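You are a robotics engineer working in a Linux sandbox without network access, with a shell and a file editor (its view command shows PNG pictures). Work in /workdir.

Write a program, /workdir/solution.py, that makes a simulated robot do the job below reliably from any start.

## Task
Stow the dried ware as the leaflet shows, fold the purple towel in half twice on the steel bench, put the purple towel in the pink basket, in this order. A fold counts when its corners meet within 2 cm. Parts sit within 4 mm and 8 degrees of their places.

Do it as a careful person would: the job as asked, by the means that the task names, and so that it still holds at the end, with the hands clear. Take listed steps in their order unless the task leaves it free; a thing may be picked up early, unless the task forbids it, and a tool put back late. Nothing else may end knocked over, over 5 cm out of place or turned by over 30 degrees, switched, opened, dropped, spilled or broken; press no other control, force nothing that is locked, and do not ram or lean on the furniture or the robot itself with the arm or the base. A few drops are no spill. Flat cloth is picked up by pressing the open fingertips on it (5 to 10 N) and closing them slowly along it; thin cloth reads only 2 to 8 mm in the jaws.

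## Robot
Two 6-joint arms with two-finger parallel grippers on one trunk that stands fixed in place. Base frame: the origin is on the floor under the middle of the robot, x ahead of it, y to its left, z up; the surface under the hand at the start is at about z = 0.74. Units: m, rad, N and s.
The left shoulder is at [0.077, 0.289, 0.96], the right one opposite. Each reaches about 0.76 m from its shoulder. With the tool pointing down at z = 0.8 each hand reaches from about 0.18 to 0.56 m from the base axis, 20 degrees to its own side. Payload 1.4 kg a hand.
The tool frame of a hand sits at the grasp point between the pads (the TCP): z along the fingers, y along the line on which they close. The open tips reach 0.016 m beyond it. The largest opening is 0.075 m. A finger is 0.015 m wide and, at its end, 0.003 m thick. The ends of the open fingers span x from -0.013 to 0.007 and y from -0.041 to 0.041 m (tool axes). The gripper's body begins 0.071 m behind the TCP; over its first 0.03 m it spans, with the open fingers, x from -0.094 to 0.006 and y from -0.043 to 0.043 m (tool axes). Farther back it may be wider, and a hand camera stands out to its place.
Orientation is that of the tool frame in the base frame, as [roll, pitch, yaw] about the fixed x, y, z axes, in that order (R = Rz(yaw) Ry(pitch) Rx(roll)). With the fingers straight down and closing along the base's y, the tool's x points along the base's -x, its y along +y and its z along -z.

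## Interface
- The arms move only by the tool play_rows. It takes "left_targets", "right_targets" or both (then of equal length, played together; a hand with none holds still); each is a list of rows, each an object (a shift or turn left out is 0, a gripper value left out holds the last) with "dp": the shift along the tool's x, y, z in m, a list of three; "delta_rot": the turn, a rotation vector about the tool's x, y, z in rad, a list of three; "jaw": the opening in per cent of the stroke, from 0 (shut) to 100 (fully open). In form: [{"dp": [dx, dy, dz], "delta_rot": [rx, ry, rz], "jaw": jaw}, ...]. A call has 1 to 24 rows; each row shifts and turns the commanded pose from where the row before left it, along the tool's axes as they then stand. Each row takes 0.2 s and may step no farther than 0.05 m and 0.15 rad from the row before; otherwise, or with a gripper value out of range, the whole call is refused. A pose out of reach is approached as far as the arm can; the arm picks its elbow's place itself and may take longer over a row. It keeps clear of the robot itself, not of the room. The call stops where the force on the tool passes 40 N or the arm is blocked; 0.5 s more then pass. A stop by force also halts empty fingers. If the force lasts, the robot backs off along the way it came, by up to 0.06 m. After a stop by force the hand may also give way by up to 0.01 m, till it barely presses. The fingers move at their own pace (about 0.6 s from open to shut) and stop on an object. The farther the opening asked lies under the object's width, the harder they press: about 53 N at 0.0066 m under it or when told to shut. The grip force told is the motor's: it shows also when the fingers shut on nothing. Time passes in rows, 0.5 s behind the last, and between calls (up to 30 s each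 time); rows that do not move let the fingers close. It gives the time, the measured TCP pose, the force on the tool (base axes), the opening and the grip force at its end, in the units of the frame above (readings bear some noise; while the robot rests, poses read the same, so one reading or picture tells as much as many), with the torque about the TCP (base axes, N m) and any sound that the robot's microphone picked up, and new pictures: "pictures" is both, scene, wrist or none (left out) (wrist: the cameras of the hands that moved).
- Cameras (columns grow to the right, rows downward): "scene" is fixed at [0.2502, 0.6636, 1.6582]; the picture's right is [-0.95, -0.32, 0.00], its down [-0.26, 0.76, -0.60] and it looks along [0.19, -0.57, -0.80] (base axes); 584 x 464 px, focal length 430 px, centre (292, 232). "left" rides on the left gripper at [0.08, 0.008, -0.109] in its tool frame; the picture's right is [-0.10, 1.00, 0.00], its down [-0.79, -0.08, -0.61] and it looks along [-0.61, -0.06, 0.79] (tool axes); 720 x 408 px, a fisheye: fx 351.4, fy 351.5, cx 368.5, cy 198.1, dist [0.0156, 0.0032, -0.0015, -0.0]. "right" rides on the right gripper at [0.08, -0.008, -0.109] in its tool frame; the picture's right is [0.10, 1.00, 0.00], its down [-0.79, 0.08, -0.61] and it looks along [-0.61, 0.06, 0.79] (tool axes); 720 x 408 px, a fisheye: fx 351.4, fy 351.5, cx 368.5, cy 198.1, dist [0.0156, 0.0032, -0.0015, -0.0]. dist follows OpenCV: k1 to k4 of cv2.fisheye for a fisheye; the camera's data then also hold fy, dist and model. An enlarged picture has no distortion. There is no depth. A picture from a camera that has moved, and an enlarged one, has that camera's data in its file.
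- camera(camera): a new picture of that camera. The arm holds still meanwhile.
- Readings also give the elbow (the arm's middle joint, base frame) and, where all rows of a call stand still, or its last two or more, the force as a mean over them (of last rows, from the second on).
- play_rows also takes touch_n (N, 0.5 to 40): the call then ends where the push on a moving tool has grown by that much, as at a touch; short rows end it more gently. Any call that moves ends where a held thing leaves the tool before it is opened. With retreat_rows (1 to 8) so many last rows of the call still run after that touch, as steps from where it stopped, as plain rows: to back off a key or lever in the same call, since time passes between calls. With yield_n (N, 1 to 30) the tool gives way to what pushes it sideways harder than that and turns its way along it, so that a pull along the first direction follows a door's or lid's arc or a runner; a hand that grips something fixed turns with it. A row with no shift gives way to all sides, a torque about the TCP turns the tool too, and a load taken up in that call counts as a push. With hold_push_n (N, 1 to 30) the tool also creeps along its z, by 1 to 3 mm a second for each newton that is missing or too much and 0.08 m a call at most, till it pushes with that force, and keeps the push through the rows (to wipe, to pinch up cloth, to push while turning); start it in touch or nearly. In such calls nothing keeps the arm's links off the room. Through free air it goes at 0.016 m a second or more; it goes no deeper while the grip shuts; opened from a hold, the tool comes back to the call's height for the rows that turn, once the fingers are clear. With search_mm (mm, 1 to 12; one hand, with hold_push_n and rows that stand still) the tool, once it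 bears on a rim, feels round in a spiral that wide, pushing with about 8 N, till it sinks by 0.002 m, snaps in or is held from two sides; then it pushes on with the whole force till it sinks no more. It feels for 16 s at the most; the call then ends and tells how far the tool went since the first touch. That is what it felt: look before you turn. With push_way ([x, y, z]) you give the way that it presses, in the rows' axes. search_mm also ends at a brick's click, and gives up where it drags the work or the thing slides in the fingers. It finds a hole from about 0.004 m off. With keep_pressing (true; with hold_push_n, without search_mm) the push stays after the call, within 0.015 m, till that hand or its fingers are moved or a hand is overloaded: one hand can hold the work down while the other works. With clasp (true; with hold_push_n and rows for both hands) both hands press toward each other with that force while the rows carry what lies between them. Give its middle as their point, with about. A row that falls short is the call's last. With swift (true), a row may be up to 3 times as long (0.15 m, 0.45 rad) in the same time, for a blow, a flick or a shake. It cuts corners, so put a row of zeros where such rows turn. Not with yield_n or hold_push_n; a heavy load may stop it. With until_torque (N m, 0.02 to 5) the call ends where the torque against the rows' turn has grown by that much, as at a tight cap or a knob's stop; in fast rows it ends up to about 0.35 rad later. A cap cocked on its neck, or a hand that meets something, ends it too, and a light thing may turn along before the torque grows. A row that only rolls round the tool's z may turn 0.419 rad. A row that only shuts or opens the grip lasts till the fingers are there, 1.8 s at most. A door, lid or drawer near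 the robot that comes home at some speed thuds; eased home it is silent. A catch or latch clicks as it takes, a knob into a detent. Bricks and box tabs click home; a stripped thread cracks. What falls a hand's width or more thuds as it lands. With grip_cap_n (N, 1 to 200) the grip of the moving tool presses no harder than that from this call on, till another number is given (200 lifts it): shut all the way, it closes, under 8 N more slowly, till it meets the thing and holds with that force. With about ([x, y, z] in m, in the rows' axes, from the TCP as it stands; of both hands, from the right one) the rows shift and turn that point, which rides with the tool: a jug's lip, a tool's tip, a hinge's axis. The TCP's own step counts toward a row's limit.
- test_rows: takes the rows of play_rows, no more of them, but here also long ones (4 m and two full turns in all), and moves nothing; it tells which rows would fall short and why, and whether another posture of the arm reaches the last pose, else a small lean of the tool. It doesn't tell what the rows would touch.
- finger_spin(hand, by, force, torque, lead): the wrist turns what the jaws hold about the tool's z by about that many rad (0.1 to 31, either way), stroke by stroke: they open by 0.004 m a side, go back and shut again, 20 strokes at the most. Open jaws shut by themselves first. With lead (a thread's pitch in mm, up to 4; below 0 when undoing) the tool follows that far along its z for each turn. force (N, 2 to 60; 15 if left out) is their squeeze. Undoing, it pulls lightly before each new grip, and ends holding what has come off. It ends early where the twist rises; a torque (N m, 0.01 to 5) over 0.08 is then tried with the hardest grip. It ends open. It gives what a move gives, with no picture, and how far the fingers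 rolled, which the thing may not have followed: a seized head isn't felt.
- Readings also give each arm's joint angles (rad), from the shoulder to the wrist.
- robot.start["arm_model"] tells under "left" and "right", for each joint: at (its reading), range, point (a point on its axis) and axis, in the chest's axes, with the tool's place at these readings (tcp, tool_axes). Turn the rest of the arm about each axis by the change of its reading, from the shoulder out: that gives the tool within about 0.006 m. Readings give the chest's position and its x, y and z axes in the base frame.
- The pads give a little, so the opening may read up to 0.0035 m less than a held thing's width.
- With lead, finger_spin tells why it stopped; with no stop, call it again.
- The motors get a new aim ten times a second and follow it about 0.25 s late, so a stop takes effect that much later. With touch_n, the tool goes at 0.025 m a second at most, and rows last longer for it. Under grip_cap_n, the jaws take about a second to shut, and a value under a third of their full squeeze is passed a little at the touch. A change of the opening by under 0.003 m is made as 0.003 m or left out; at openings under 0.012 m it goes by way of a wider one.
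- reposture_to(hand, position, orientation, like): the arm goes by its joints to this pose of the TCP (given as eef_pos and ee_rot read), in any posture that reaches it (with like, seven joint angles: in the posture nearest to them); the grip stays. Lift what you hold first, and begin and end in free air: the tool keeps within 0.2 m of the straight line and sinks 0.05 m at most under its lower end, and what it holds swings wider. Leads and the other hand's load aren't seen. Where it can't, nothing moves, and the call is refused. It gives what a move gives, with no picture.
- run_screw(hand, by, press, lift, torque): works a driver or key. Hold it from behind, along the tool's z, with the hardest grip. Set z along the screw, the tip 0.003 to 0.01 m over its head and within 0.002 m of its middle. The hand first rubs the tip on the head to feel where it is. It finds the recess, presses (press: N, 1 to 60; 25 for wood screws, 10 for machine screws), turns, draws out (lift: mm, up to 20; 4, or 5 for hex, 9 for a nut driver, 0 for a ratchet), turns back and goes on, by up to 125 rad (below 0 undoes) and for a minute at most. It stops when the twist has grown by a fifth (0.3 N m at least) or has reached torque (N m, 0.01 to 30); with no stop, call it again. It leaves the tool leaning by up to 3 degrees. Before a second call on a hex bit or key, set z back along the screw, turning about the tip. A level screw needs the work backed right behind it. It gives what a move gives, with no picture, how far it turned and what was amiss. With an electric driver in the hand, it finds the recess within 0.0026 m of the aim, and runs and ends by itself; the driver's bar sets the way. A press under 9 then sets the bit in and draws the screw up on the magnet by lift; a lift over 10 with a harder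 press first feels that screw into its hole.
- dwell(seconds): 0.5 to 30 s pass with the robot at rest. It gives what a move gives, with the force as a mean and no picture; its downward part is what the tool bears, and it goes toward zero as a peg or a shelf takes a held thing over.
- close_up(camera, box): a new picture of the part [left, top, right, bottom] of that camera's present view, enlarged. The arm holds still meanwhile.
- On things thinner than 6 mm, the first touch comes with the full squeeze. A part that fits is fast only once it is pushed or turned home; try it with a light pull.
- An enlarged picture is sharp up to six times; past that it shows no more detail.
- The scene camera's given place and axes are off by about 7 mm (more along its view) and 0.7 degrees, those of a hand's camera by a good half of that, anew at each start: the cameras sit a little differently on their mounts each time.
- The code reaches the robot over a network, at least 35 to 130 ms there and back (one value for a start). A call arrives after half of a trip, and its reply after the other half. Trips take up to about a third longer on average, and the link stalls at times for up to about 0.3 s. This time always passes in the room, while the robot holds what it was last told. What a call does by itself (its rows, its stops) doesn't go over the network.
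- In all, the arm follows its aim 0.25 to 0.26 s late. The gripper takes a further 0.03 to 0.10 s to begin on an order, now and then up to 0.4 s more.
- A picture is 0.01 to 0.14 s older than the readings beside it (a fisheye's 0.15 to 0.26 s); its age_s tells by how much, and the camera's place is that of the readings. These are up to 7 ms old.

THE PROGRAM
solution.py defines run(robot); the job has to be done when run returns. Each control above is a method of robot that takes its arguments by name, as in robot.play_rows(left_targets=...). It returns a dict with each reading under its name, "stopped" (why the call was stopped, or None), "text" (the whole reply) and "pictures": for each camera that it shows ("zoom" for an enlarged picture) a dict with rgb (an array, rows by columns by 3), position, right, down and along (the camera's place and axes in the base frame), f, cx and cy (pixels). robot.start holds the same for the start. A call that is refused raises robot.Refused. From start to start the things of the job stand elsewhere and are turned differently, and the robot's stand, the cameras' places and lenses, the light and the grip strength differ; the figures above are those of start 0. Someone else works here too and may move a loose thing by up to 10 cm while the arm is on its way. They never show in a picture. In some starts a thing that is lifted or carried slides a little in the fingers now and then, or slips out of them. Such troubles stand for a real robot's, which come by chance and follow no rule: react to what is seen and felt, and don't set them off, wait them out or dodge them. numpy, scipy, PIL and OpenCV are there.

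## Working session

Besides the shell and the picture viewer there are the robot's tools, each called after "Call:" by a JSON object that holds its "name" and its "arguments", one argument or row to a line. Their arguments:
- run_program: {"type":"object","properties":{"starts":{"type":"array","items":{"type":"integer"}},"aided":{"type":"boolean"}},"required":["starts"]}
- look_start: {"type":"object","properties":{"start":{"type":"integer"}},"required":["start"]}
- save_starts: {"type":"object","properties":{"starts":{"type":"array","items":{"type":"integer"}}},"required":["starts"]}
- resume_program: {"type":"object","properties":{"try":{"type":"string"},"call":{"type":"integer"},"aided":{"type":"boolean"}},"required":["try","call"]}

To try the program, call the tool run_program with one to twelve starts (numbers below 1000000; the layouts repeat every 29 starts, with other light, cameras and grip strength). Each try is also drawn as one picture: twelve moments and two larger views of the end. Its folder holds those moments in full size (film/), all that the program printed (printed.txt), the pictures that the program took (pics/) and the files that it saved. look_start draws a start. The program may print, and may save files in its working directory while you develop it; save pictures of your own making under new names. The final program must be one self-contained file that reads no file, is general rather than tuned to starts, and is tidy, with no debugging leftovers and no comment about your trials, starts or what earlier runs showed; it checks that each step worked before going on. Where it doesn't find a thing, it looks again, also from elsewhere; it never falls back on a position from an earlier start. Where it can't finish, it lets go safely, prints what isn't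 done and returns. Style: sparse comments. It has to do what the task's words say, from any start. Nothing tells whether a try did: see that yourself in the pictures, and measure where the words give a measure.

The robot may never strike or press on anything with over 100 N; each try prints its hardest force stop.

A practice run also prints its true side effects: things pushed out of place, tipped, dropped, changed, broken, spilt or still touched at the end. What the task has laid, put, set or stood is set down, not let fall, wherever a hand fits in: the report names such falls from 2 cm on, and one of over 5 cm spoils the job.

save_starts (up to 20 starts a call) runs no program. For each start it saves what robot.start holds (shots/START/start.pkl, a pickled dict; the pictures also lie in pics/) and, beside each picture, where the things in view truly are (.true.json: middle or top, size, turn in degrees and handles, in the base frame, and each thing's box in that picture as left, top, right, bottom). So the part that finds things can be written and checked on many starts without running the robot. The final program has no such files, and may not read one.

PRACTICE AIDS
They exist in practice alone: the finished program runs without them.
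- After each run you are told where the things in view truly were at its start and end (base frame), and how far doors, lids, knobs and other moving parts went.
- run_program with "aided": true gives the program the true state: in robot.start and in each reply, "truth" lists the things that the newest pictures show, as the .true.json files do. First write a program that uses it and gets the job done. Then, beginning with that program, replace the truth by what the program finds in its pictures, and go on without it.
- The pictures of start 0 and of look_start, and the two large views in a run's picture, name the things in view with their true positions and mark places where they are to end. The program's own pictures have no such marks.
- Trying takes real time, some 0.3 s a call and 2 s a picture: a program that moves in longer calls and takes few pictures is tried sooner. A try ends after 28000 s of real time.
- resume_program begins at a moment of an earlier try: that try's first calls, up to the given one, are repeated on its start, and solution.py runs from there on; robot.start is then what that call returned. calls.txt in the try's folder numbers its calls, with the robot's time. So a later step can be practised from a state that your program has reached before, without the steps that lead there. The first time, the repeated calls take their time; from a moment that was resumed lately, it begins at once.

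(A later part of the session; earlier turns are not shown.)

```bash
cd /workdir && cat src/a_core.py src/b_arm.py
```

```text
"""Stows the ware on its stand, folds the towel twice and puts it in the basket."""
from contextlib import suppress

import cv2
import numpy as np
from scipy import ndimage
from scipy.optimize import least_squares
from scipy.spatial.transform import Rotation

BENCH = 0.74
TIP = 0.016
OPEN = 0.075
BOWLS, LADLES = 6, 3
UP = np.array([0.0, 0.0, 1.0])


class GiveUp(Exception):
    """A step cannot be finished."""


    """An attempt went wrong; it may work after a new look."""


def vec(*a):
    return np.array(a, float)


def at(p, z):
    return vec(p[0], p[1], z)


def unit(v):
    v = np.asarray(v, float)
    return v / (np.linalg.norm(v, axis=-1, keepdims=True) + 1e-12)


def dist(a, b):
    return float(np.hypot(a[0] - b[0], a[1] - b[1]))


def heading(deg):
    return vec(np.cos(np.radians(deg)), np.sin(np.radians(deg)), 0)


def bearing(v):
    return float(np.degrees(np.arctan2(v[1], v[0])))


def wrap(deg):
    return (deg + 180) % 360 - 180


def turn(v):
    return cv2.Rodrigues(np.asarray(v, float).reshape(3, 1))[0]


def turn_of(R):
    return Rotation.from_matrix(R).as_rotvec()


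def about(axis, deg):
    return turn(unit(axis) * np.radians(deg))


def tool(az=0.0, tilt=0.0, roll=0.0):
    """Tool axes: fingers leaning by tilt from straight down toward az, then rolled."""
    return about(UP, az) @ about((0, 1, 0), -tilt) @ about(UP, roll) @ np.diag([-1.0, 1.0, -1.0])


class Chain:
    """An arm's geometry; angles are the six real joints."""

    AXIS_AT = np.array([[0.06, 0, 0], [0.08, 0, 0], [0.08, 0, 0.264],
                        [0.325, 0, 0.324], [0.399, 0, 0.324], [0.434, 0, 0.324]])
    TCP_AT = vec(0.5653, 0, 0.28)
    TCP_AXES = np.array([[0, 0, 1.0], [0, 1, 0], [-1, 0, 0]])
    ZERO = vec(0, 0, np.pi / 2, 0, np.pi / 2, 0)
    MASSES = ((1.3, vec(0.08, 0, 0.13)), (0.9, vec(0.2, 0, 0.315)), (0.45, vec(0.38, 0, 0.35)),
              (0.4, vec(0.42, 0, 0.325)), (0.7, vec(0.49, 0, 0.31)))

    def __init__(self, side, start):
        self.sign = s = 1 if side == "left" else -1
        self.origin = np.round(start["chest position"], 3) + vec(0, 0.3 * s, 0)
        self.axes = np.array([[0, 0, -s], [0, 1, 0], [0, 1, 0], [0, 1, 0], [0, 0, s], [-s, 0, 0]], float)
        self.range = np.delete(np.array(start["arm_model"][side]["range"]), 2, axis=0)

    def frames(self, q):
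        R, t, out = np.eye(3), self.origin, []
        for point, axis, angle in zip(self.AXIS_AT, self.axes, q - self.ZERO):
            r = turn(axis * angle)
            t, R = t + R @ (point - r @ point), R @ r
            out.append((t, R))
        return out

    def pose(self, q):
        t, R = self.frames(q)[-1]
        return t + R @ self.TCP_AT, R @ self.TCP_AXES

    def load(self, q, burden=0.0):
        """Torque of the arm's weight and a mass in its hand at each joint."""
        frames, torque = self.frames(q), np.zeros(6)
        mass, moment = burden, burden * (frames[5][0] + frames[5][1] @ self.TCP_AT)
        for i in range(5, 0, -1):
            (t, R), (m, centre) = frames[i], self.MASSES[i - 1]
            mass, moment = mass + m, moment + m * (t + R @ centre)
            lever, axis = moment - mass * (t + R @ self.AXIS_AT[i]), R @ self.axes[i]
            torque[i] = 9.81 * (axis[1] * lever[0] - axis[0] * lever[1])
        return torque

    def solve(self, p, R):
        """Joint angles for a pose, and how far (rad) the elbow is from straight; below 0: out of reach."""
        w = p - 0.1663 * R[:, 2] - 0.044 * R[:, 0] - self.origin - self.AXIS_AT[0]
        az = np.arctan2(w[1], w[0])
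        out, side = vec(np.cos(az), np.sin(az), 0), vec(-np.sin(az), np.cos(az), 0)
        z = R[:, 2]
        yaw, pitch = np.arcsin(np.clip(z @ side, -1, 1)), np.arctan2(-z[2], z @ out)
        r, h = w @ out - 0.074 * np.cos(pitch) - 0.02, w[2] + 0.074 * np.sin(pitch)
        a, b, d = 0.264, 0.2522, np.hypot(r, h)
        shoulder = np.pi / 2 - np.arctan2(h, r) - np.arccos(np.clip((a * a + d * d - b * b) / (2 * a * d), -1, 1))
        elbow = np.pi + 0.2402 - np.arccos(np.clip((a * a + b * b - d * d) / (2 * a * b), -1, 1))
        x0 = -(out * np.sin(pitch) + UP * np.cos(pitch))
        roll = np.arctan2(R[:, 0] @ np.cross(z, x0), R[:, 0] @ x0)
        q = vec(-self.sign * az, shoulder, elbow, pitch - shoulder - elbow + np.pi / 2,
                np.pi / 2 + self.sign * yaw, -self.sign * roll)
        return q, 12 * (a + b - d)


class Camera:
    """A picture with the place and axes (right, down, along) it was taken from."""

    def __init__(self, data, p=None, R=None):
        self.data, self.rgb = data, data["rgb"]
        self.p = np.array(data["position"], float) if p is None else p
        if R is None:
            u, _, v = np.linalg.svd(np.c_[data["right"], data["down"], data["along"]])
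            R = u @ v
        self.R = R
        self.f = vec(data["f"], data.get("fy", data["f"]))
        self.centre = vec(data["cx"], data["cy"])
        self.dist = data.get("dist")
        self.size = vec(*self.rgb.shape[1::-1])

    def _bend(self, t):
        k, t2 = self.dist, t * t
        return t * (1 + t2 * (k[0] + t2 * (k[1] + t2 * (k[2] + t2 * k[3]))))

    def project(self, points):
        d = (np.asarray(points, float) - self.p) @ self.R
        if self.dist is None:
            return self.centre + self.f * d[..., :2] / np.maximum(d[..., 2:], 1e-4)
        r = np.hypot(d[..., :1], d[..., 1:2]) + 1e-12
        return self.centre + self.f * d[..., :2] / r * self._bend(np.arctan2(r, d[..., 2:]))

    def rays(self, pixels):
        m = (np.asarray(pixels, float) - self.centre) / self.f
        if self.dist is None:
            return unit(np.concatenate([m, np.ones_like(m[..., :1])], -1)) @ self.R.T
        t = r = np.hypot(m[..., :1], m[..., 1:]) + 1e-12
        for _ in range(6):
            t = t + r - self._bend(t)
        return np.concatenate([m / r * np.sin(t), np.cos(t)], -1) @ self.R.T

    def on_level(self, pixels, z):
        d = self.rays(pixels)
        return self.p + d * ((z - self.p[2]) / np.minimum(d[..., 2:], -1e-3))

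    def sees(self, pixels, margin=3):
        return np.all((pixels > margin) & (pixels < self.size - margin), axis=-1)


def sample(image, pixels):
    flat = np.asarray(pixels, np.float32).reshape(-1, 2)
    grid = np.r_[flat, np.zeros((-len(flat) % 512 or 512, 2), np.float32)].reshape(-1, 512, 2) - 0.5
    out = cv2.remap(image, grid[..., 0], grid[..., 1], cv2.INTER_LINEAR, borderMode=cv2.BORDER_REPLICATE)
    return out.reshape((-1,) + image.shape[2:])[:len(flat)].reshape(np.shape(pixels)[:-1] + image.shape[2:])


class Arm:
    """One arm. All poses given to it and read from it are true ones, by its calibration."""

    # Joint offsets, shift and lean of the foot, shift and turn of the camera on its mount, sag per N m.
    MEAN = np.radians(np.r_[0, -0.4, np.zeros(8), -0.7, np.zeros(6), 0.075, 0.14, 0.45])
    SPREAD = np.r_[[0.01, 0.017, 0.017, 0.05, 0.04, 0.06], [0.015] * 3, [0.005] * 2, [0.004] * 3, [0.005] * 3,
                   np.radians([0.03, 0.06, 0.2])]

    def __init__(self, robot, side):
        self.robot, self.side = robot, side
        self.chain = Chain(side, robot.start)
        self.sign = self.chain.sign
        self.foot = self.chain.origin + Chain.AXIS_AT[0]
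        self.x, self.mean, self.spread = self.MEAN.copy(), self.MEAN, self.SPREAD
        self.slack = np.zeros(6)
        self.burden = 0.0
        self.reply = robot.start
        self.aim = self.read_pose()
        cam = Camera(robot.start["pictures"][side])
        self.mount = self.aim[1].T @ (cam.p - self.aim[0]), self.aim[1].T @ cam.R

    def read_pose(self):
        return (np.array(self.reply[self.side + "_eef_pos"], float),
                Rotation.from_euler("xyz", self.reply[self.side + "_ee_rot"]).as_matrix())

    @property
    def q(self):
        return np.delete(np.array(self.reply[self.side + "_joint angles"], float), 2)

    @property
    def gap(self):
        return self.reply[self.side + "_finger_gap"]

    @property
    def force(self):
        return np.array(self.reply[self.side + "_force"], float)

    @property
    def pose(self):
        return self.true_pose(self.q)

    @property
    def p(self):
        return self.pose[0]

    @property
    def R(self):
        return self.pose[1]

    def bent(self, load, slack):
        return self.x[:6] + np.r_[0, self.x[17:20], 0, 0] * load + slack

    def lean(self):
        return turn(np.r_[self.x[9:11], 0])

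    def placed(self, p, R):
        """From the chain's frame to the room."""
        lean = self.lean()
        return self.foot + self.x[6:9] + (p - self.foot) @ lean.T, lean @ R

    def true_pose(self, q):
        return self.placed(*self.chain.pose(q + self.bent(self.chain.load(q, self.burden), self.slack)))

    def camera_in_hand(self):
        return self.mount[0] + self.x[11:14], turn(self.x[14:17]) @ self.mount[1]

    def solve(self, p, R):
        """Motor angles for a true pose, and the room (rad) left to the limits."""
        lean = self.lean()
        q, stretch = self.chain.solve(self.foot + (p - self.foot - self.x[6:9]) @ lean, lean.T @ R)
        q = q - self.bent(self.chain.load(q, self.burden), self.slack)
        return q, min((q - self.chain.range[:, 0]).min(), (self.chain.range[:, 1] - q).min(), stretch)

    def spare(self, p, R):
        return self.solve(p, R)[1]

    def goal(self):
        """The true pose that the present command stands for."""
        return self.true_pose(self.chain.solve(*self.aim)[0])

    def azimuth(self, p):
        return bearing(np.asarray(p, float)[:2] - self.foot[:2])

    def leaned(self, p, R, spare=0.03):
        """The pose, leaned outward no more than its reach needs."""
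        axis = np.cross(heading(self.azimuth(p)), UP)
        for lean in range(0, 50, 2):
            if self.spare(p, about(axis, lean) @ R) > spare:
                return p, about(axis, lean) @ R
        raise Again(f"the {self.side} hand cannot reach {np.round(p, 3)}")

    def midway(self, a, b):
        """The pose halfway between two, turned the way round that the wrist can go."""
        return (a[0] + b[0]) / 2, self.true_pose((self.solve(*a)[0] + self.solve(*b)[0]) / 2)[1]

    def row_to(self, aim, jaw=None):
        (p0, R0), (p1, R1) = self.aim, aim
        self.aim = aim
        row = {"dp": (R0.T @ (p1 - p0)).tolist(), "delta_rot": turn_of(R0.T @ R1).tolist()}
        if jaw is not None:
            row["jaw"] = float(np.clip(jaw / 0.075 * 100, 0, 100))
        return row


def steps_between(a, b, step, angle):
    return max(1, int(np.ceil(max(np.linalg.norm(b[0] - a[0]) / step,
                                  np.linalg.norm(turn_of(a[1].T @ b[1])) / angle) - 1e-6)))


def blend(a, b, t):
    return a[0] + (b[0] - a[0]) * t, a[1] @ turn(turn_of(a[1].T @ b[1]) * t)


class Robot:
    """Both arms; plays paths of true poses."""

    def __init__(self, robot):
        self.robot = robot
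        self.left, self.right = self.arms = Arm(robot, "left"), Arm(robot, "right")
        self.reply = robot.start

    def take(self, reply):
        self.reply = self.left.reply = self.right.reply = reply
        return reply

    def play(self, rows, **options):
        """rows: {arm: list}. Tells whether it ended at a touch that was asked for; other stops raise Again."""
        count = len(next(iter(rows.values())))
        size = int(np.ceil(count / np.ceil(count / 24)))
        for i in range(0, count, size):
            reply = self.take(self.robot.play_rows(
                **{arm.side + "_targets": r[i:i + size] for arm, r in rows.items()}, **options))
            stopped = reply["stopped"] or ("out of reach" if "hand out of reach" in reply["text"] else None)
            if stopped:
                for arm in rows:
                    arm.aim = arm.read_pose()
                if "as much as was asked" in stopped:
                    return True
                raise Again(stopped)
        for arm in rows:
            if "hold_push_n" in options or np.linalg.norm(arm.read_pose()[0] - arm.aim[0]) > 0.02:
                arm.aim = arm.read_pose()
        return False

    def move(self, paths, step=0.035, angle=0.12, jaw=None, rest=0, **options):
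        """paths: {arm: [(p, R), ...]}, of equal length; R None keeps the axes."""
        now = {arm: arm.goal() for arm in paths}
        poses = {arm: [] for arm in paths}
        for legs in zip(*paths.values()):
            to = {arm: (np.asarray(p, float), now[arm][1] if R is None else R) for arm, (p, R) in zip(paths, legs)}
            stages = [to]
            if any(np.linalg.norm(turn_of(now[arm][1].T @ to[arm][1])) > 1.6 for arm in paths):
                stages = [{arm: arm.midway(now[arm], to[arm]) for arm in paths}, to]
            for to in stages:
                n = max(steps_between(now[arm], to[arm], step, angle) for arm in paths)
                for arm in paths:
                    poses[arm] += [arm.leaned(*blend(now[arm], to[arm], (i + 1) / n)) for i in range(n)]
                now = to
        rows = {arm: [] for arm in paths}
        for stage in zip(*poses.values()):
            aims = {arm: arm.chain.pose(arm.solve(*pose)[0]) for arm, pose in zip(paths, stage)}
            n = max(steps_between(arm.aim, aim, 0.049, 0.147) for arm, aim in aims.items())
            for arm, aim in aims.items():
                rows[arm] += [arm.row_to(blend(arm.aim, aim, 1 / (n - i)), jaw) for i in range(n)]
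        for arm in paths:
            rows[arm] += [{}] * rest
        return self.play(rows, **options)

    def go(self, arm, p, R=None, **options):
        return self.move({arm: [(p, R)]}, **options)

    def shift(self, arm, by, **options):
        return self.go(arm, arm.goal()[0] + by, **options)

    def trim(self, arm, p, R, within=0.001, tries=3):
        """Corrects the command till the soft joints have brought the hand to a pose."""
        for _ in range(tries):
            (at_p, at_R), (aim_p, aim_R) = arm.pose, arm.goal()
            if np.linalg.norm(p - at_p) < within and np.linalg.norm(turn_of(R @ at_R.T)) < 0.02:
                break
            self.go(arm, aim_p + p - at_p, R @ at_R.T @ aim_R, step=0.01, rest=1)

    def grip(self, arms, gap, rows=1, **options):
        """Brings the jaws to a gap, in so many even rows."""
        return self.play({arm: [{"jaw": float(np.clip(g / 0.075 * 100, 0, 100))}
                                for g in np.linspace(arm.gap, gap, rows + 1)[1:]] for arm in arms}, **options)

    def dwell(self, seconds=0.5):
        return self.take(self.robot.dwell(seconds=seconds))
```

```bash
cd /workdir && cat src/c_sight.py
```

```text
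# How red, green and blue change from the inside of an edge to its outside.
ANY, BRIGHTER, DARKER = vec(0, 0, 0), vec(0.33, 0.33, 0.33), vec(-0.33, -0.33, -0.33)
INTO_BLUE, OUT_OF_BLUE = vec(-1.3, 0, 0.8), vec(1.3, 0, -0.8)


def wire(points, sense=ANY, tube=0.0):
    """Outline rows (point, tangent, sense, tube radius) along a chain of points, the inside to its left."""
    a, b = np.asarray(points[:-1], float), np.asarray(points[1:], float)
    return np.c_[(a + b) / 2, unit(b - a), np.tile(np.r_[sense, tube], (len(a), 1))]


def line(a, b, sense=ANY, tube=0.0, step=0.012):
    return wire(np.linspace(a, b, max(1, round(np.linalg.norm(np.subtract(b, a)) / step)) + 1), sense, tube)


def rod(a, b, tube, step=0.012):
    return np.r_[line(a, b, ANY, tube, step), line(b, a, ANY, tube, step)]


def circle(radius, z, sense=ANY, tube=0.0, count=48):
    a = np.linspace(0, 2 * np.pi, count + 1)
    r = radius / np.cos(np.pi / count)
    return wire(np.c_[r * np.cos(a), r * np.sin(a), np.full(len(a), z)], sense, tube)


def oblong(length, width, z, corner, sense=ANY, tube=0.0, step=0.015):
    x, y = length / 2, width / 2
    ends = [((x, corner - y), (x, y - corner)), ((x - corner, y), (corner - x, y)),
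            ((-x, y - corner), (-x, corner - y)), ((corner - x, -y), (x - corner, -y))]
    return np.concatenate([line(at(a, z), at(b, z), sense, tube, step) for a, b in ends])


def finger_outline(gap):
    rows = []
    for s in (1, -1):
        points = (FINGER + vec(0, gap / 2, 0)) * (1, s, 1)
        rows += [line(a, b, BRIGHTER, step=0.003) for a, b in zip(points[::s][:-1], points[::s][1:])]
    return np.concatenate(rows)


FINGER = np.array([[77, 168, -400], [73, 114, -260], [64, 66, -120], [64, 41, 20], [52, 25, 160], [52, 0, 160],
                   [-51, 0, 160], [-153, 0, 60], [-388, 0, -300]]) * 1e-4
FINGER_HULL = np.r_[FINGER, np.array([[8, 21, -52], [8, 24, -68], [8, 0, -72], [-60, 0, -68], [-30, 22, -68]]) * 1e-3]
PALM_HULL = np.array([[x, y, z] for x in (0.006, -0.1) for y in (-0.052, 0.052) for z in (-0.068, -0.13)])


class Kind:
    """A sort of thing: its outline about the middle of its foot, the finer one that shows from close by,
    and the discs (radius, height) by which it hides others."""

    def __init__(self, name, outline, foot=BENCH, discs=(), detail=None, size=(0, 0)):
        self.name, self.outline, self.foot, self.discs = name, outline, foot, discs
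        self.detail = outline if detail is None else detail
        self.radius, self.height = discs[0] if discs else size


def basin(name, radius, height, floor):
    """A steel basin shows both sides of its rim's bead, its flange's inner edge and rings on its floor."""
    flange = circle(radius - 0.0098, height - 0.002)
    outline = np.r_[circle(radius, height, BRIGHTER, -0.0012), circle(radius, height, DARKER, 0.0012, 24),
                    flange[::2], circle(floor, 0.0014, DARKER)]
    detail = np.r_[circle(radius, height, ANY, -0.0012), circle(radius, height, ANY, 0.0012), flange, circle(floor, 0.0014),
                   circle(1.113 * floor, 0.0052)[::2], circle(0.44 * floor, 0.0014)[::2], circle(0.531 * floor, 0.0014)[::2]]
    return Kind(name, outline, TRAY_FLOOR, ((radius + 0.001, height + 0.001), (0.75 * radius, height / 2), (floor, 0)), detail)


def moved(rows, p, R):
    return np.c_[p + rows[:, :3] @ R.T, rows[:, 3:6] @ R.T, rows[:, 6:]]


def cup_outline(count):
    return moved(circle(CUP_RADIUS, 0, count=count), CUP_AT, CUP_AXES)


def ladle_outline(step):
    corners = np.r_[HANDLE * (1, -1, 1), HANDLE[::-1]]
    a = np.linspace(0, 2 * np.pi, round(0.08 / step) + 1)
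    handle = [line(p, q, step=step) for p, q in zip(corners[:-1], corners[1:])]
    handle.append(wire(np.c_[0.008 * np.cos(a), 0.0046 * np.sin(a), 0 * a]))
    return np.r_[moved(np.concatenate(handle), HOLE, HANDLE_AXES), cup_outline(round(0.3 / step))]


TRAY_FLOOR = BENCH + 0.004
BOWL = Kind("bowl", circle(0.0582, 0.0525, INTO_BLUE), TRAY_FLOOR, ((0.061, 0.053), (0.053, 0.03), (0.036, 0.008)),
            circle(0.059, 0.0525, INTO_BLUE, -0.001, 96))
SMALL_BASIN = basin("small basin", 0.0777, 0.0493, 0.0439)
LARGE_BASIN = basin("large basin", 0.0916, 0.0546, 0.0513)
RING = Kind("ring", np.r_[circle(0.0572, 0.0075, DARKER), circle(0.0615, 0.0085, BRIGHTER)])
# The stand's axes have their origin in the ring.
POSTS = [(vec(0.075, y, 0.01), vec(0.075, y, 0.26)) for y in (-0.102, -0.337)]
RAIL = vec(0.075, -0.116, 0.275), vec(0.075, -0.323, 0.275)
PEGS = [(vec(0.075, y, 0.275), vec(0.019, y, 0.281)) for y in (-0.137, -0.217, -0.297)]
STAND = Kind("stand", np.concatenate([RING.outline, *[rod(a, b, 0.005, 0.018) for a, b in (*POSTS, RAIL)],
                                      *[rod(0.8 * a + 0.2 * b, b, 0.002, 0.007) for a, b in PEGS],
                                      line((-0.0988, 0.09, 0.003), (-0.0988, -0.34, 0.003), BRIGHTER, step=0.015)]))
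# A ladle's axes are those in which it lies, with the origin under its cup and x toward its hole.
CUP_AT, CUP_AXES, CUP_RADIUS = vec(0, 0, 0.0232), about((0, 1, 0), 20.5), 0.0361
HOLE, HANDLE_AXES = vec(0.2063, 0, 0.003), about((0, 1, 0), 2.7)
HANDLE = np.array([[-168, 80, 0], [-158, 50, 0], [-95, 51, 0], [-70, 65, 0], [-45, 86, 0], [-25, 99, 0], [-8, 104, 0],
                   [8, 101, 0], [12.3, 75, 0], [14.1, 25, 0]]) * (1e-3, 1e-4, 0)
CUP = Kind("cup", cup_outline(32))
LADLE = Kind("ladle", ladle_outline(0.012), TRAY_FLOOR, detail=ladle_outline(0.004), size=(0.037, 0.036))
TRAY = Kind("tray", oblong(0.33, 0.31, 0.006, 0.02, OUT_OF_BLUE, 0.005))
ON_BENCH, ROUND = vec(0.1, 0.1, 0.0005, 1e-5, 1e-5, 0.3), vec(0.1, 0.1, 0.0005, 1e-5, 1e-5, 1e-5)
LOOSE = vec(0.1, 0.1, 0.02, 0.06, 0.06, 1e-5)


class Thing:
    """Something seen; x is its shift and turn, in a frame (pivot, axes), from where it was first taken to be."""

    def __init__(self, kind, p, R=None, spread=ROUND, frame=None):
        self.kind, self.outline, self.landmark = kind, kind.outline, True
        self.base = np.asarray(p, float), np.eye(3) if R is None else R
        self.origin, self.axes = frame or (self.base[0], np.eye(3))
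        self.x, self.mean, self.spread = np.zeros(6), np.zeros(6), spread

    @property
    def pivot(self):
        return self.origin + self.axes @ self.x[:3]

    @property
    def p(self):
        return self.pivot + turn(self.axes @ self.x[3:]) @ (self.base[0] - self.origin)

    @property
    def R(self):
        return turn(self.axes @ self.x[3:]) @ self.base[1]

    @property
    def tilt(self):
        return np.degrees(np.arccos(min(self.R[2, 2], 1)))

    @property
    def twists(self):
        return twists(self.pivot, self.axes)

    def point(self, *local):
        return self.p + self.R @ vec(*local)


def purple(rgb):
    r, g, b = np.moveaxis(cv2.GaussianBlur(rgb, (0, 0), 1).astype(np.float32) + 4, -1, 0)
    return cv2.morphologyEx(((r > 1.2 * g) & (b > 1.5 * g) & (b > 1.1 * r)).astype(np.uint8), cv2.MORPH_OPEN, np.ones((3, 3))) > 0


def grid(*ranges):
    """All mixes of up to six ranges (half width, step) as rows of shift and turn."""
    axes = [np.arange(-round(r[0] / r[1]), round(r[0] / r[1]) + 1) * r[1] if r else [0.0] for r in ranges]
    return np.stack(np.meshgrid(*axes, *[[0.0]] * (6 - len(axes)), indexing="ij"), -1).reshape(-1, 6)


def twists(p, R=np.eye(3)):
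    """Velocity at the origin and spin for shifts along, and turns about, the axes R at p."""
    return np.block([[R, np.cross(p, R.T).T], [np.zeros((3, 3)), R]])


class View(Camera):
    """A hand's picture; x is the slack in the arm's joints when it was taken."""

    SLACK = np.radians([0.12, 0.1, 0.12, 0.2, 0.15, 0.15])

    def __init__(self, data, arm):
        super().__init__(data)
        self.arm, self.q, self.gap = arm, arm.q, arm.gap
        self.load = arm.chain.load(self.q, arm.burden)
        self.x, self.mean, self.spread = np.zeros(6), np.zeros(6), self.SLACK
        self.zoom = self.f[0] / 351
        self.grain = max(1.0, self.zoom / 2)
        self.image = cv2.GaussianBlur(self.rgb.astype(np.float32), (0, 0), 0.7 * self.grain)
        self.marks, self.maps = {}, {}
        self.update()
        self.mask()

    def update(self):
        arm = self.arm
        frames = arm.chain.frames(self.q + arm.bent(self.load, self.x))
        t, R = frames[-1]
        self.hand = p, R = arm.placed(t + R @ Chain.TCP_AT, R @ Chain.TCP_AXES)
        mp, mR = arm.camera_in_hand()
        self.p, self.R = p + R @ mp, R @ mR
        points, axes = arm.placed(np.array([t + r @ c for (t, r), c in zip(frames, Chain.AXIS_AT)]),
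                                  np.array([r @ a for (_, r), a in zip(frames, arm.chain.axes)]).T)
        joints = np.r_[np.cross(points, axes.T).T, axes]
        self.twists = np.c_[joints, twists(arm.foot + arm.x[6:9])[:, :5], twists(self.p, R),
                            joints[:, 1:4] * self.load[1:4], joints]

    def mask(self, margin=4):
        """Works out which pixels the gripper leaves clear."""
        clear = np.ones(self.rgb.shape[:2], np.uint8)
        for hull in [(FINGER_HULL + vec(0, self.gap / 2, 0)) * (1, s, 1) for s in (1, -1)] + [PALM_HULL]:
            points = np.concatenate([(hull[:, None] * t + hull * (1 - t)).reshape(-1, 3) for t in (0.25, 0.5, 1)])
            pixels = self.project(self.hand[0] + points @ self.hand[1].T).clip(-5000, 5000)
            cv2.fillConvexPoly(clear, cv2.convexHull(pixels.astype(np.int32)), 0)
        if self.dist is not None:
            rows, columns = np.indices(clear.shape)
            clear[np.hypot(columns - self.centre[0], rows - self.centre[1]) > 385] = 0
        self.room = cv2.distanceTransform(np.pad(clear, 1), cv2.DIST_L2, 3)[1:-1, 1:-1] / self.zoom - margin

    def shed(self):
        """Frees the picture; the traced edges stay."""
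        self.data = self.rgb = self.image = self.room = self.maps = None

    def frame_of(self, thing):
        return self.hand if thing.kind is FINGERS else (thing.p, thing.R)

    def edges(self, thing, rows):
        """Where outline rows lie in the room, as this camera sees them."""
        p, R = self.frame_of(thing)
        P, T = p + rows[:, :3] @ R.T, rows[:, 3:6] @ R.T
        return P + rows[:, 9:] * unit(np.cross(P - self.p, T)), T

    def hidden(self, P, things):
        out = np.zeros(len(P), bool)
        for thing in things:
            eye, local = (self.p - thing.p) @ thing.R, (P - thing.p) @ thing.R
            for radius, z in thing.kind.discs:
                t = (z - eye[2]) / np.minimum(local[:, 2] - eye[2], -1e-6)
                out |= (t > 0) & (t < 1) & (np.linalg.norm((eye + t[:, None] * (local - eye))[:, :2], axis=1) < radius + 0.003)
        return out

    def edge_map(self, sense, tolerance):
        """At half size and for 16 directions: how clear an edge of this sense lies within tolerance."""
        key = (*sense, tolerance)
        if key not in self.maps:
            small = cv2.GaussianBlur(cv2.resize(self.image, None, fx=0.5, fy=0.5, interpolation=cv2.INTER_AREA),
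                                     (0, 0), 0.5 * self.grain)
            level = cv2.blur(small, (5, 5)) + 15
            slope = (cv2.Sobel(small, -1, 1, 0) + 1j * cv2.Sobel(small, -1, 0, 1)) / (8 * level)
            g = slope @ sense.astype(np.float32) if sense.any() else np.sqrt((slope ** 2).mean(-1))
            strength = np.abs(g) ** 2 / (np.abs(g) ** 2 + 0.035 ** 2)
            size = 1 + 2 * round(tolerance * self.zoom / 2)
            disc = cv2.getStructuringElement(cv2.MORPH_ELLIPSE, (size, size))
            layers = []
            for a in np.arange(16) * np.pi / 8:
                c = np.cos(np.angle(g) - a)
                layers.append(cv2.dilate((255 * strength * (c.clip(0) if sense.any() else c) ** 12).astype(np.uint8), disc))
            self.maps[key] = np.array(layers)
        return self.maps[key]

    def tried(self, thing, rows, trials):
        """Pixels and directions of outline rows for each trial (shift, turn) of a thing."""
        P, T = self.edges(thing, rows)
        R = Rotation.from_rotvec(trials[:, 3:] @ thing.axes.T).as_matrix().transpose(0, 2, 1)
        moved = thing.pivot + trials[:, None, :3] @ thing.axes.T + (P - thing.pivot) @ R
        u = self.project(moved)
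        return u, unit(self.project(moved + 1e-4 * T @ R) - u)

    def sharpness(self, thing, rows, trials):
        """For each trial: how steeply the picture changes across the outline, from 0 to 1."""
        if "slopes" not in self.maps:
            level = np.log(self.image + 15) * self.grain / 8
            self.maps["slopes"] = cv2.Sobel(level, -1, 1, 0), cv2.Sobel(level, -1, 0, 1)
        u, t = self.tried(thing, rows, trials)
        g = sample(self.maps["slopes"][1], u) * t[..., :1] - sample(self.maps["slopes"][0], u) * t[..., 1:]
        m = np.where(rows[:, 6:9].any(1), (g * rows[:, 6:9]).sum(-1).clip(0), np.sqrt((g ** 2).mean(-1)))
        return (m / (m + 0.04)).mean(1)

    def polish(self, thing, others=(), first=1500):
        """Searches a thing's spread for the sharpest fit of its fine outline; gives how far that fit stands out."""
        chance, spread = np.random.default_rng(0), thing.spread
        for count in (first, *[250] * 9):
            rows = self.visible(thing, others, thing.kind.detail)
            if len(rows) < 0.17 * len(thing.kind.detail):
                return 0.0
            trials = np.r_[np.zeros((1, 6)), chance.normal(size=(count, 6)) * spread]
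            score = np.concatenate([self.sharpness(thing, rows, part) for part in np.array_split(trials, count // 800 + 1)])
            best = (300 * score - (((thing.x + trials - thing.mean) / thing.spread) ** 2).sum(1) / 2).argmax()
            thing.x = thing.x + trials[best]
            spread = spread * (0.4 if count == first else 0.7)
        around = chance.normal(size=(100, 6)) * (0.008, 0.008, 0.008, 0, 0, 0)
        return score[best] - np.median(self.sharpness(thing, rows, around))

    def votes(self, thing, trials, tolerance=3, most=48, least=0.4):
        """For each trial (shift, turn) of a thing: the share of its outline that lies on edges."""
        rows = thing.outline[::int(np.ceil(len(thing.outline) / most))]
        out = []
        for part in np.array_split(trials, len(trials) // 2000 + 1):
            u, t = self.tried(thing, rows, part)
            way = np.round(np.arctan2(t[..., 0], -t[..., 1]) * 8 / np.pi).astype(int) % 16
            x, y = np.moveaxis(u.clip(0, self.size - 1).astype(int), -1, 0)
            seen = self.sees(u) & ((self.room[y, x] > 0) | (thing.kind is FINGERS))
            score = np.zeros(seen.shape)
            for sense in np.unique(rows[:, 6:9], axis=0):
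                k = (rows[:, 6:9] == sense).all(1)
                score[:, k] = self.edge_map(sense, tolerance)[way[:, k], y[:, k] // 2, x[:, k] // 2] / 255
            out.append((score * seen).sum(1) / np.maximum(seen.sum(1) + 0.08 * len(rows), least * len(rows)))
        return np.concatenate(out)

    def visible(self, thing, others=(), rows=None):
        """The rows of a thing's outline that this picture can show."""
        rows = thing.outline if rows is None else rows
        P, _ = self.edges(thing, rows)
        u = self.project(P)
        seen = self.sees(u, 4)
        if thing.kind is not FINGERS:
            seen &= (sample(self.room, u) > 0) & ~self.hidden(P, [o for o in others if o is not thing])
            for radius, z in thing.kind.discs[:1]:
                eye, local = (self.p - thing.p) @ thing.R, rows[:, :3]
                cross = eye + (z - eye[2]) / np.minimum(local[:, 2:] - eye[2], -1e-6) * (local - eye)
                seen &= (local[:, 2] > z - 0.01) | (np.linalg.norm(cross[:, :2], axis=1) < radius - 0.012)
        return rows[seen]

    def profiles(self, thing, reach, others=()):
        """Edge strength across each visible outline point, at half-pixel steps out to reach."""
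        rows = self.visible(thing, others)
        P, T = self.edges(thing, rows)
        u = self.project(P)
        t = unit(self.project(P + 1e-4 * T) - u)
        n = t[:, ::-1] * (-1, 1)
        half = int(np.ceil(2 * reach * self.zoom / self.grain)) + 2
        steps = np.arange(-half, half + 1) * 0.5 * self.grain
        along = vec(-2, -1, 0, 1, 2)[:, None] * self.grain
        shades = sample(self.image, u[:, None, None] + steps[:, None, None] * n[:, None, None]
                        + along * t[:, None, None]).mean(2)
        slope = (shades[:, 2:] - shades[:, :-2]) / (ndimage.uniform_filter1d(shades, 17, axis=1)[:, 1:-1] + 15)
        sense = rows[:, None, 6:9]
        score = np.where(sense.any(-1), (slope * sense).sum(-1), np.sqrt((slope ** 2).mean(-1)))
        return rows, u, n, steps[1:-1], score

    def trace(self, thing, reach, others=()):
        """The edges found near a thing's outline, and how many were looked for."""
        rows, u, n, steps, score = self.profiles(thing, reach, others)
        a, b, c = score[:, :-2], score[:, 1:-1], score[:, 2:]
        worth = np.where((b >= a) & (b > c) & (b > 0.018), b / (np.abs(b) + 0.15), 0)
        worth = worth * np.exp(-(steps[1:-1] / (reach * self.zoom)) ** 2)
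        i, k = np.arange(len(u)), worth.argmax(1)
        a, b, c, found = a[i, k], b[i, k], c[i, k], worth[i, k] > 0
        offset = steps[k + 1] + 0.25 * self.grain * (a - c) / np.minimum(a - 2 * b + c, -1e-9)
        return (rows[found], (u + offset[:, None] * n)[found], n[found]), len(rows)

    def misfit(self, thing, marks):
        """Misfit of traced edges (fisheye pixels) and its change with the thing's motion."""
        rows, u, n = marks
        P, _ = self.edges(thing, rows)
        seen = self.project(P + np.r_[np.zeros((1, 3)), 1e-5 * np.eye(3)][:, None])
        across = ((seen - u) * n).sum(-1) / self.zoom
        g = (across[1:] - across[0]).T / 1e-5
        return across[0], np.c_[g, np.cross(P, g)]

    def normal_equations(self, thing, marks, scale):
        r, W = self.misfit(thing, marks)
        w = 1 / (1 + (r / scale) ** 2) ** 2 / (0.25 * max(scale, 1) ** 2) / (1 + len(r) / 12)
        return W.T @ (W * w[:, None]), W.T @ (r * w)

    def fit(self, thing, reaches=(8, 4, 2, 2), others=()):
        """Fits one thing to this picture; gives the share of its visible outline that agrees, and that size."""
        for reach in reaches:
            marks, count = self.trace(thing, reach, others)
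            for _ in range(2):
                A, b = self.normal_equations(thing, marks, 0.6 * reach)
                T = thing.twists * thing.spread
                thing.x -= thing.spread * np.linalg.solve(T.T @ A @ T + np.eye(6),
                                                          T.T @ b + (thing.x - thing.mean) / thing.spread)
        return self.agreement(thing, others)

    def agreement(self, thing, others=()):
        marks, count = self.trace(thing, 2, others)
        return (np.abs(self.misfit(thing, marks)[0]) < 1).sum() / max(count, 1), count / len(thing.outline)

    def spot(self, kind, around, span, spread, others=(), step=0.006, heights=None, turns=None, R=None, most=8):
        """Things of a kind within span of a place, each fitted to this picture: (agreement, thing), best first."""
        probe = Thing(kind, around, R)
        trials = grid((span, step), (span, step), heights, None, None, turns)
        places = probe.p + trials[:, :3]
        trials = trials[(np.linalg.norm(places - self.p, axis=1) < 0.75) & self.sees(self.project(places), -80 * self.zoom)]
        if not len(trials):
            return []
        score, found = self.votes(probe, trials, 4, 32), []
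        for _ in range(most):
            if score.max() < 0.3:
                break
            best = trials[score.argmax()]
            thing = Thing(kind, around, R, spread)
            thing.x, thing.mean = best.copy(), best * (1, 1, 0, 0, 0, 1)
            share, seen = self.fit(thing, others=others)
            share *= min(1, seen / 0.55)
            score[np.linalg.norm(trials[:, :2] - best[:2], axis=1) < (0.06 if share > 0.85 else 0.02)] = 0
            found.append((share, thing))
        found.sort(key=lambda f: -f[0])
        return [f for i, f in enumerate(found) if all(dist(f[1].p, g[1].p) > 0.03 for g in found[:i])]

    def align(self, things, others, doubt):
        """Turns the camera, by up to doubt (rad), till known things lie on their edges."""
        parts = []
        for thing in things:
            rows = self.visible(thing, others)
            P, T = self.edges(thing, rows)
            parts.append(np.c_[P - self.p, T, rows[:, 6:9], np.zeros(len(P))])
        rows = np.concatenate(parts + [np.zeros((0, 10))])
        if len(rows) < 20:
            return
        whole = Thing(Kind("all", rows), self.p, spread=np.r_[[0.2 * doubt] * 3, [doubt] * 3])
        trials = grid(None, None, None, *[(doubt, 0.012)] * 3)
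        score = self.votes(whole, trials, 4, 120, 0.8) * (1 - 0.05 * (trials ** 2).sum(1) / doubt ** 2)
        whole.x = trials[score.argmax()].copy()
        self.fit(whole, (8, 5, 3, 2) if doubt > 0.03 else (5, 3, 2))
        self.p, self.R = self.p - whole.R.T @ whole.x[:3], whole.R.T @ self.R


FINGERS = Kind("fingers", None)


def adjust(views, scales=(1.0, 1.0)):
    """Fits the arms' calibrations and the things' places to all traced edges at once."""
    blocks = list(dict.fromkeys([b for view in views for b in (view.arm, view, *view.marks)]))
    ends = np.cumsum([len(b.x) for b in blocks])
    index = {b: np.arange(end - len(b.x), end) for b, end in zip(blocks, ends)}
    for scale in scales:
        H = np.eye(ends[-1])
        g = np.concatenate([(b.x - b.mean) / b.spread for b in blocks])
        for view in views:
            view.update()
            for thing, marks in view.marks.items():
                A, b = view.normal_equations(thing, marks, scale)
                T = np.c_[-view.twists, thing.twists] * np.r_[view.arm.spread, view.spread, thing.spread]
                if thing.kind is FINGERS:
                    T[:, :11] = T[:, 17:] = 0
                i = np.r_[index[view.arm], index[view], index[thing]]
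                H[np.ix_(i, i)] += T.T @ A @ T
                g[i] += T.T @ b
        step = np.linalg.solve(H, g)
        for b in blocks:
            b.x = b.x - b.spread * step[index[b]]
    for view in views:
        view.update()
```

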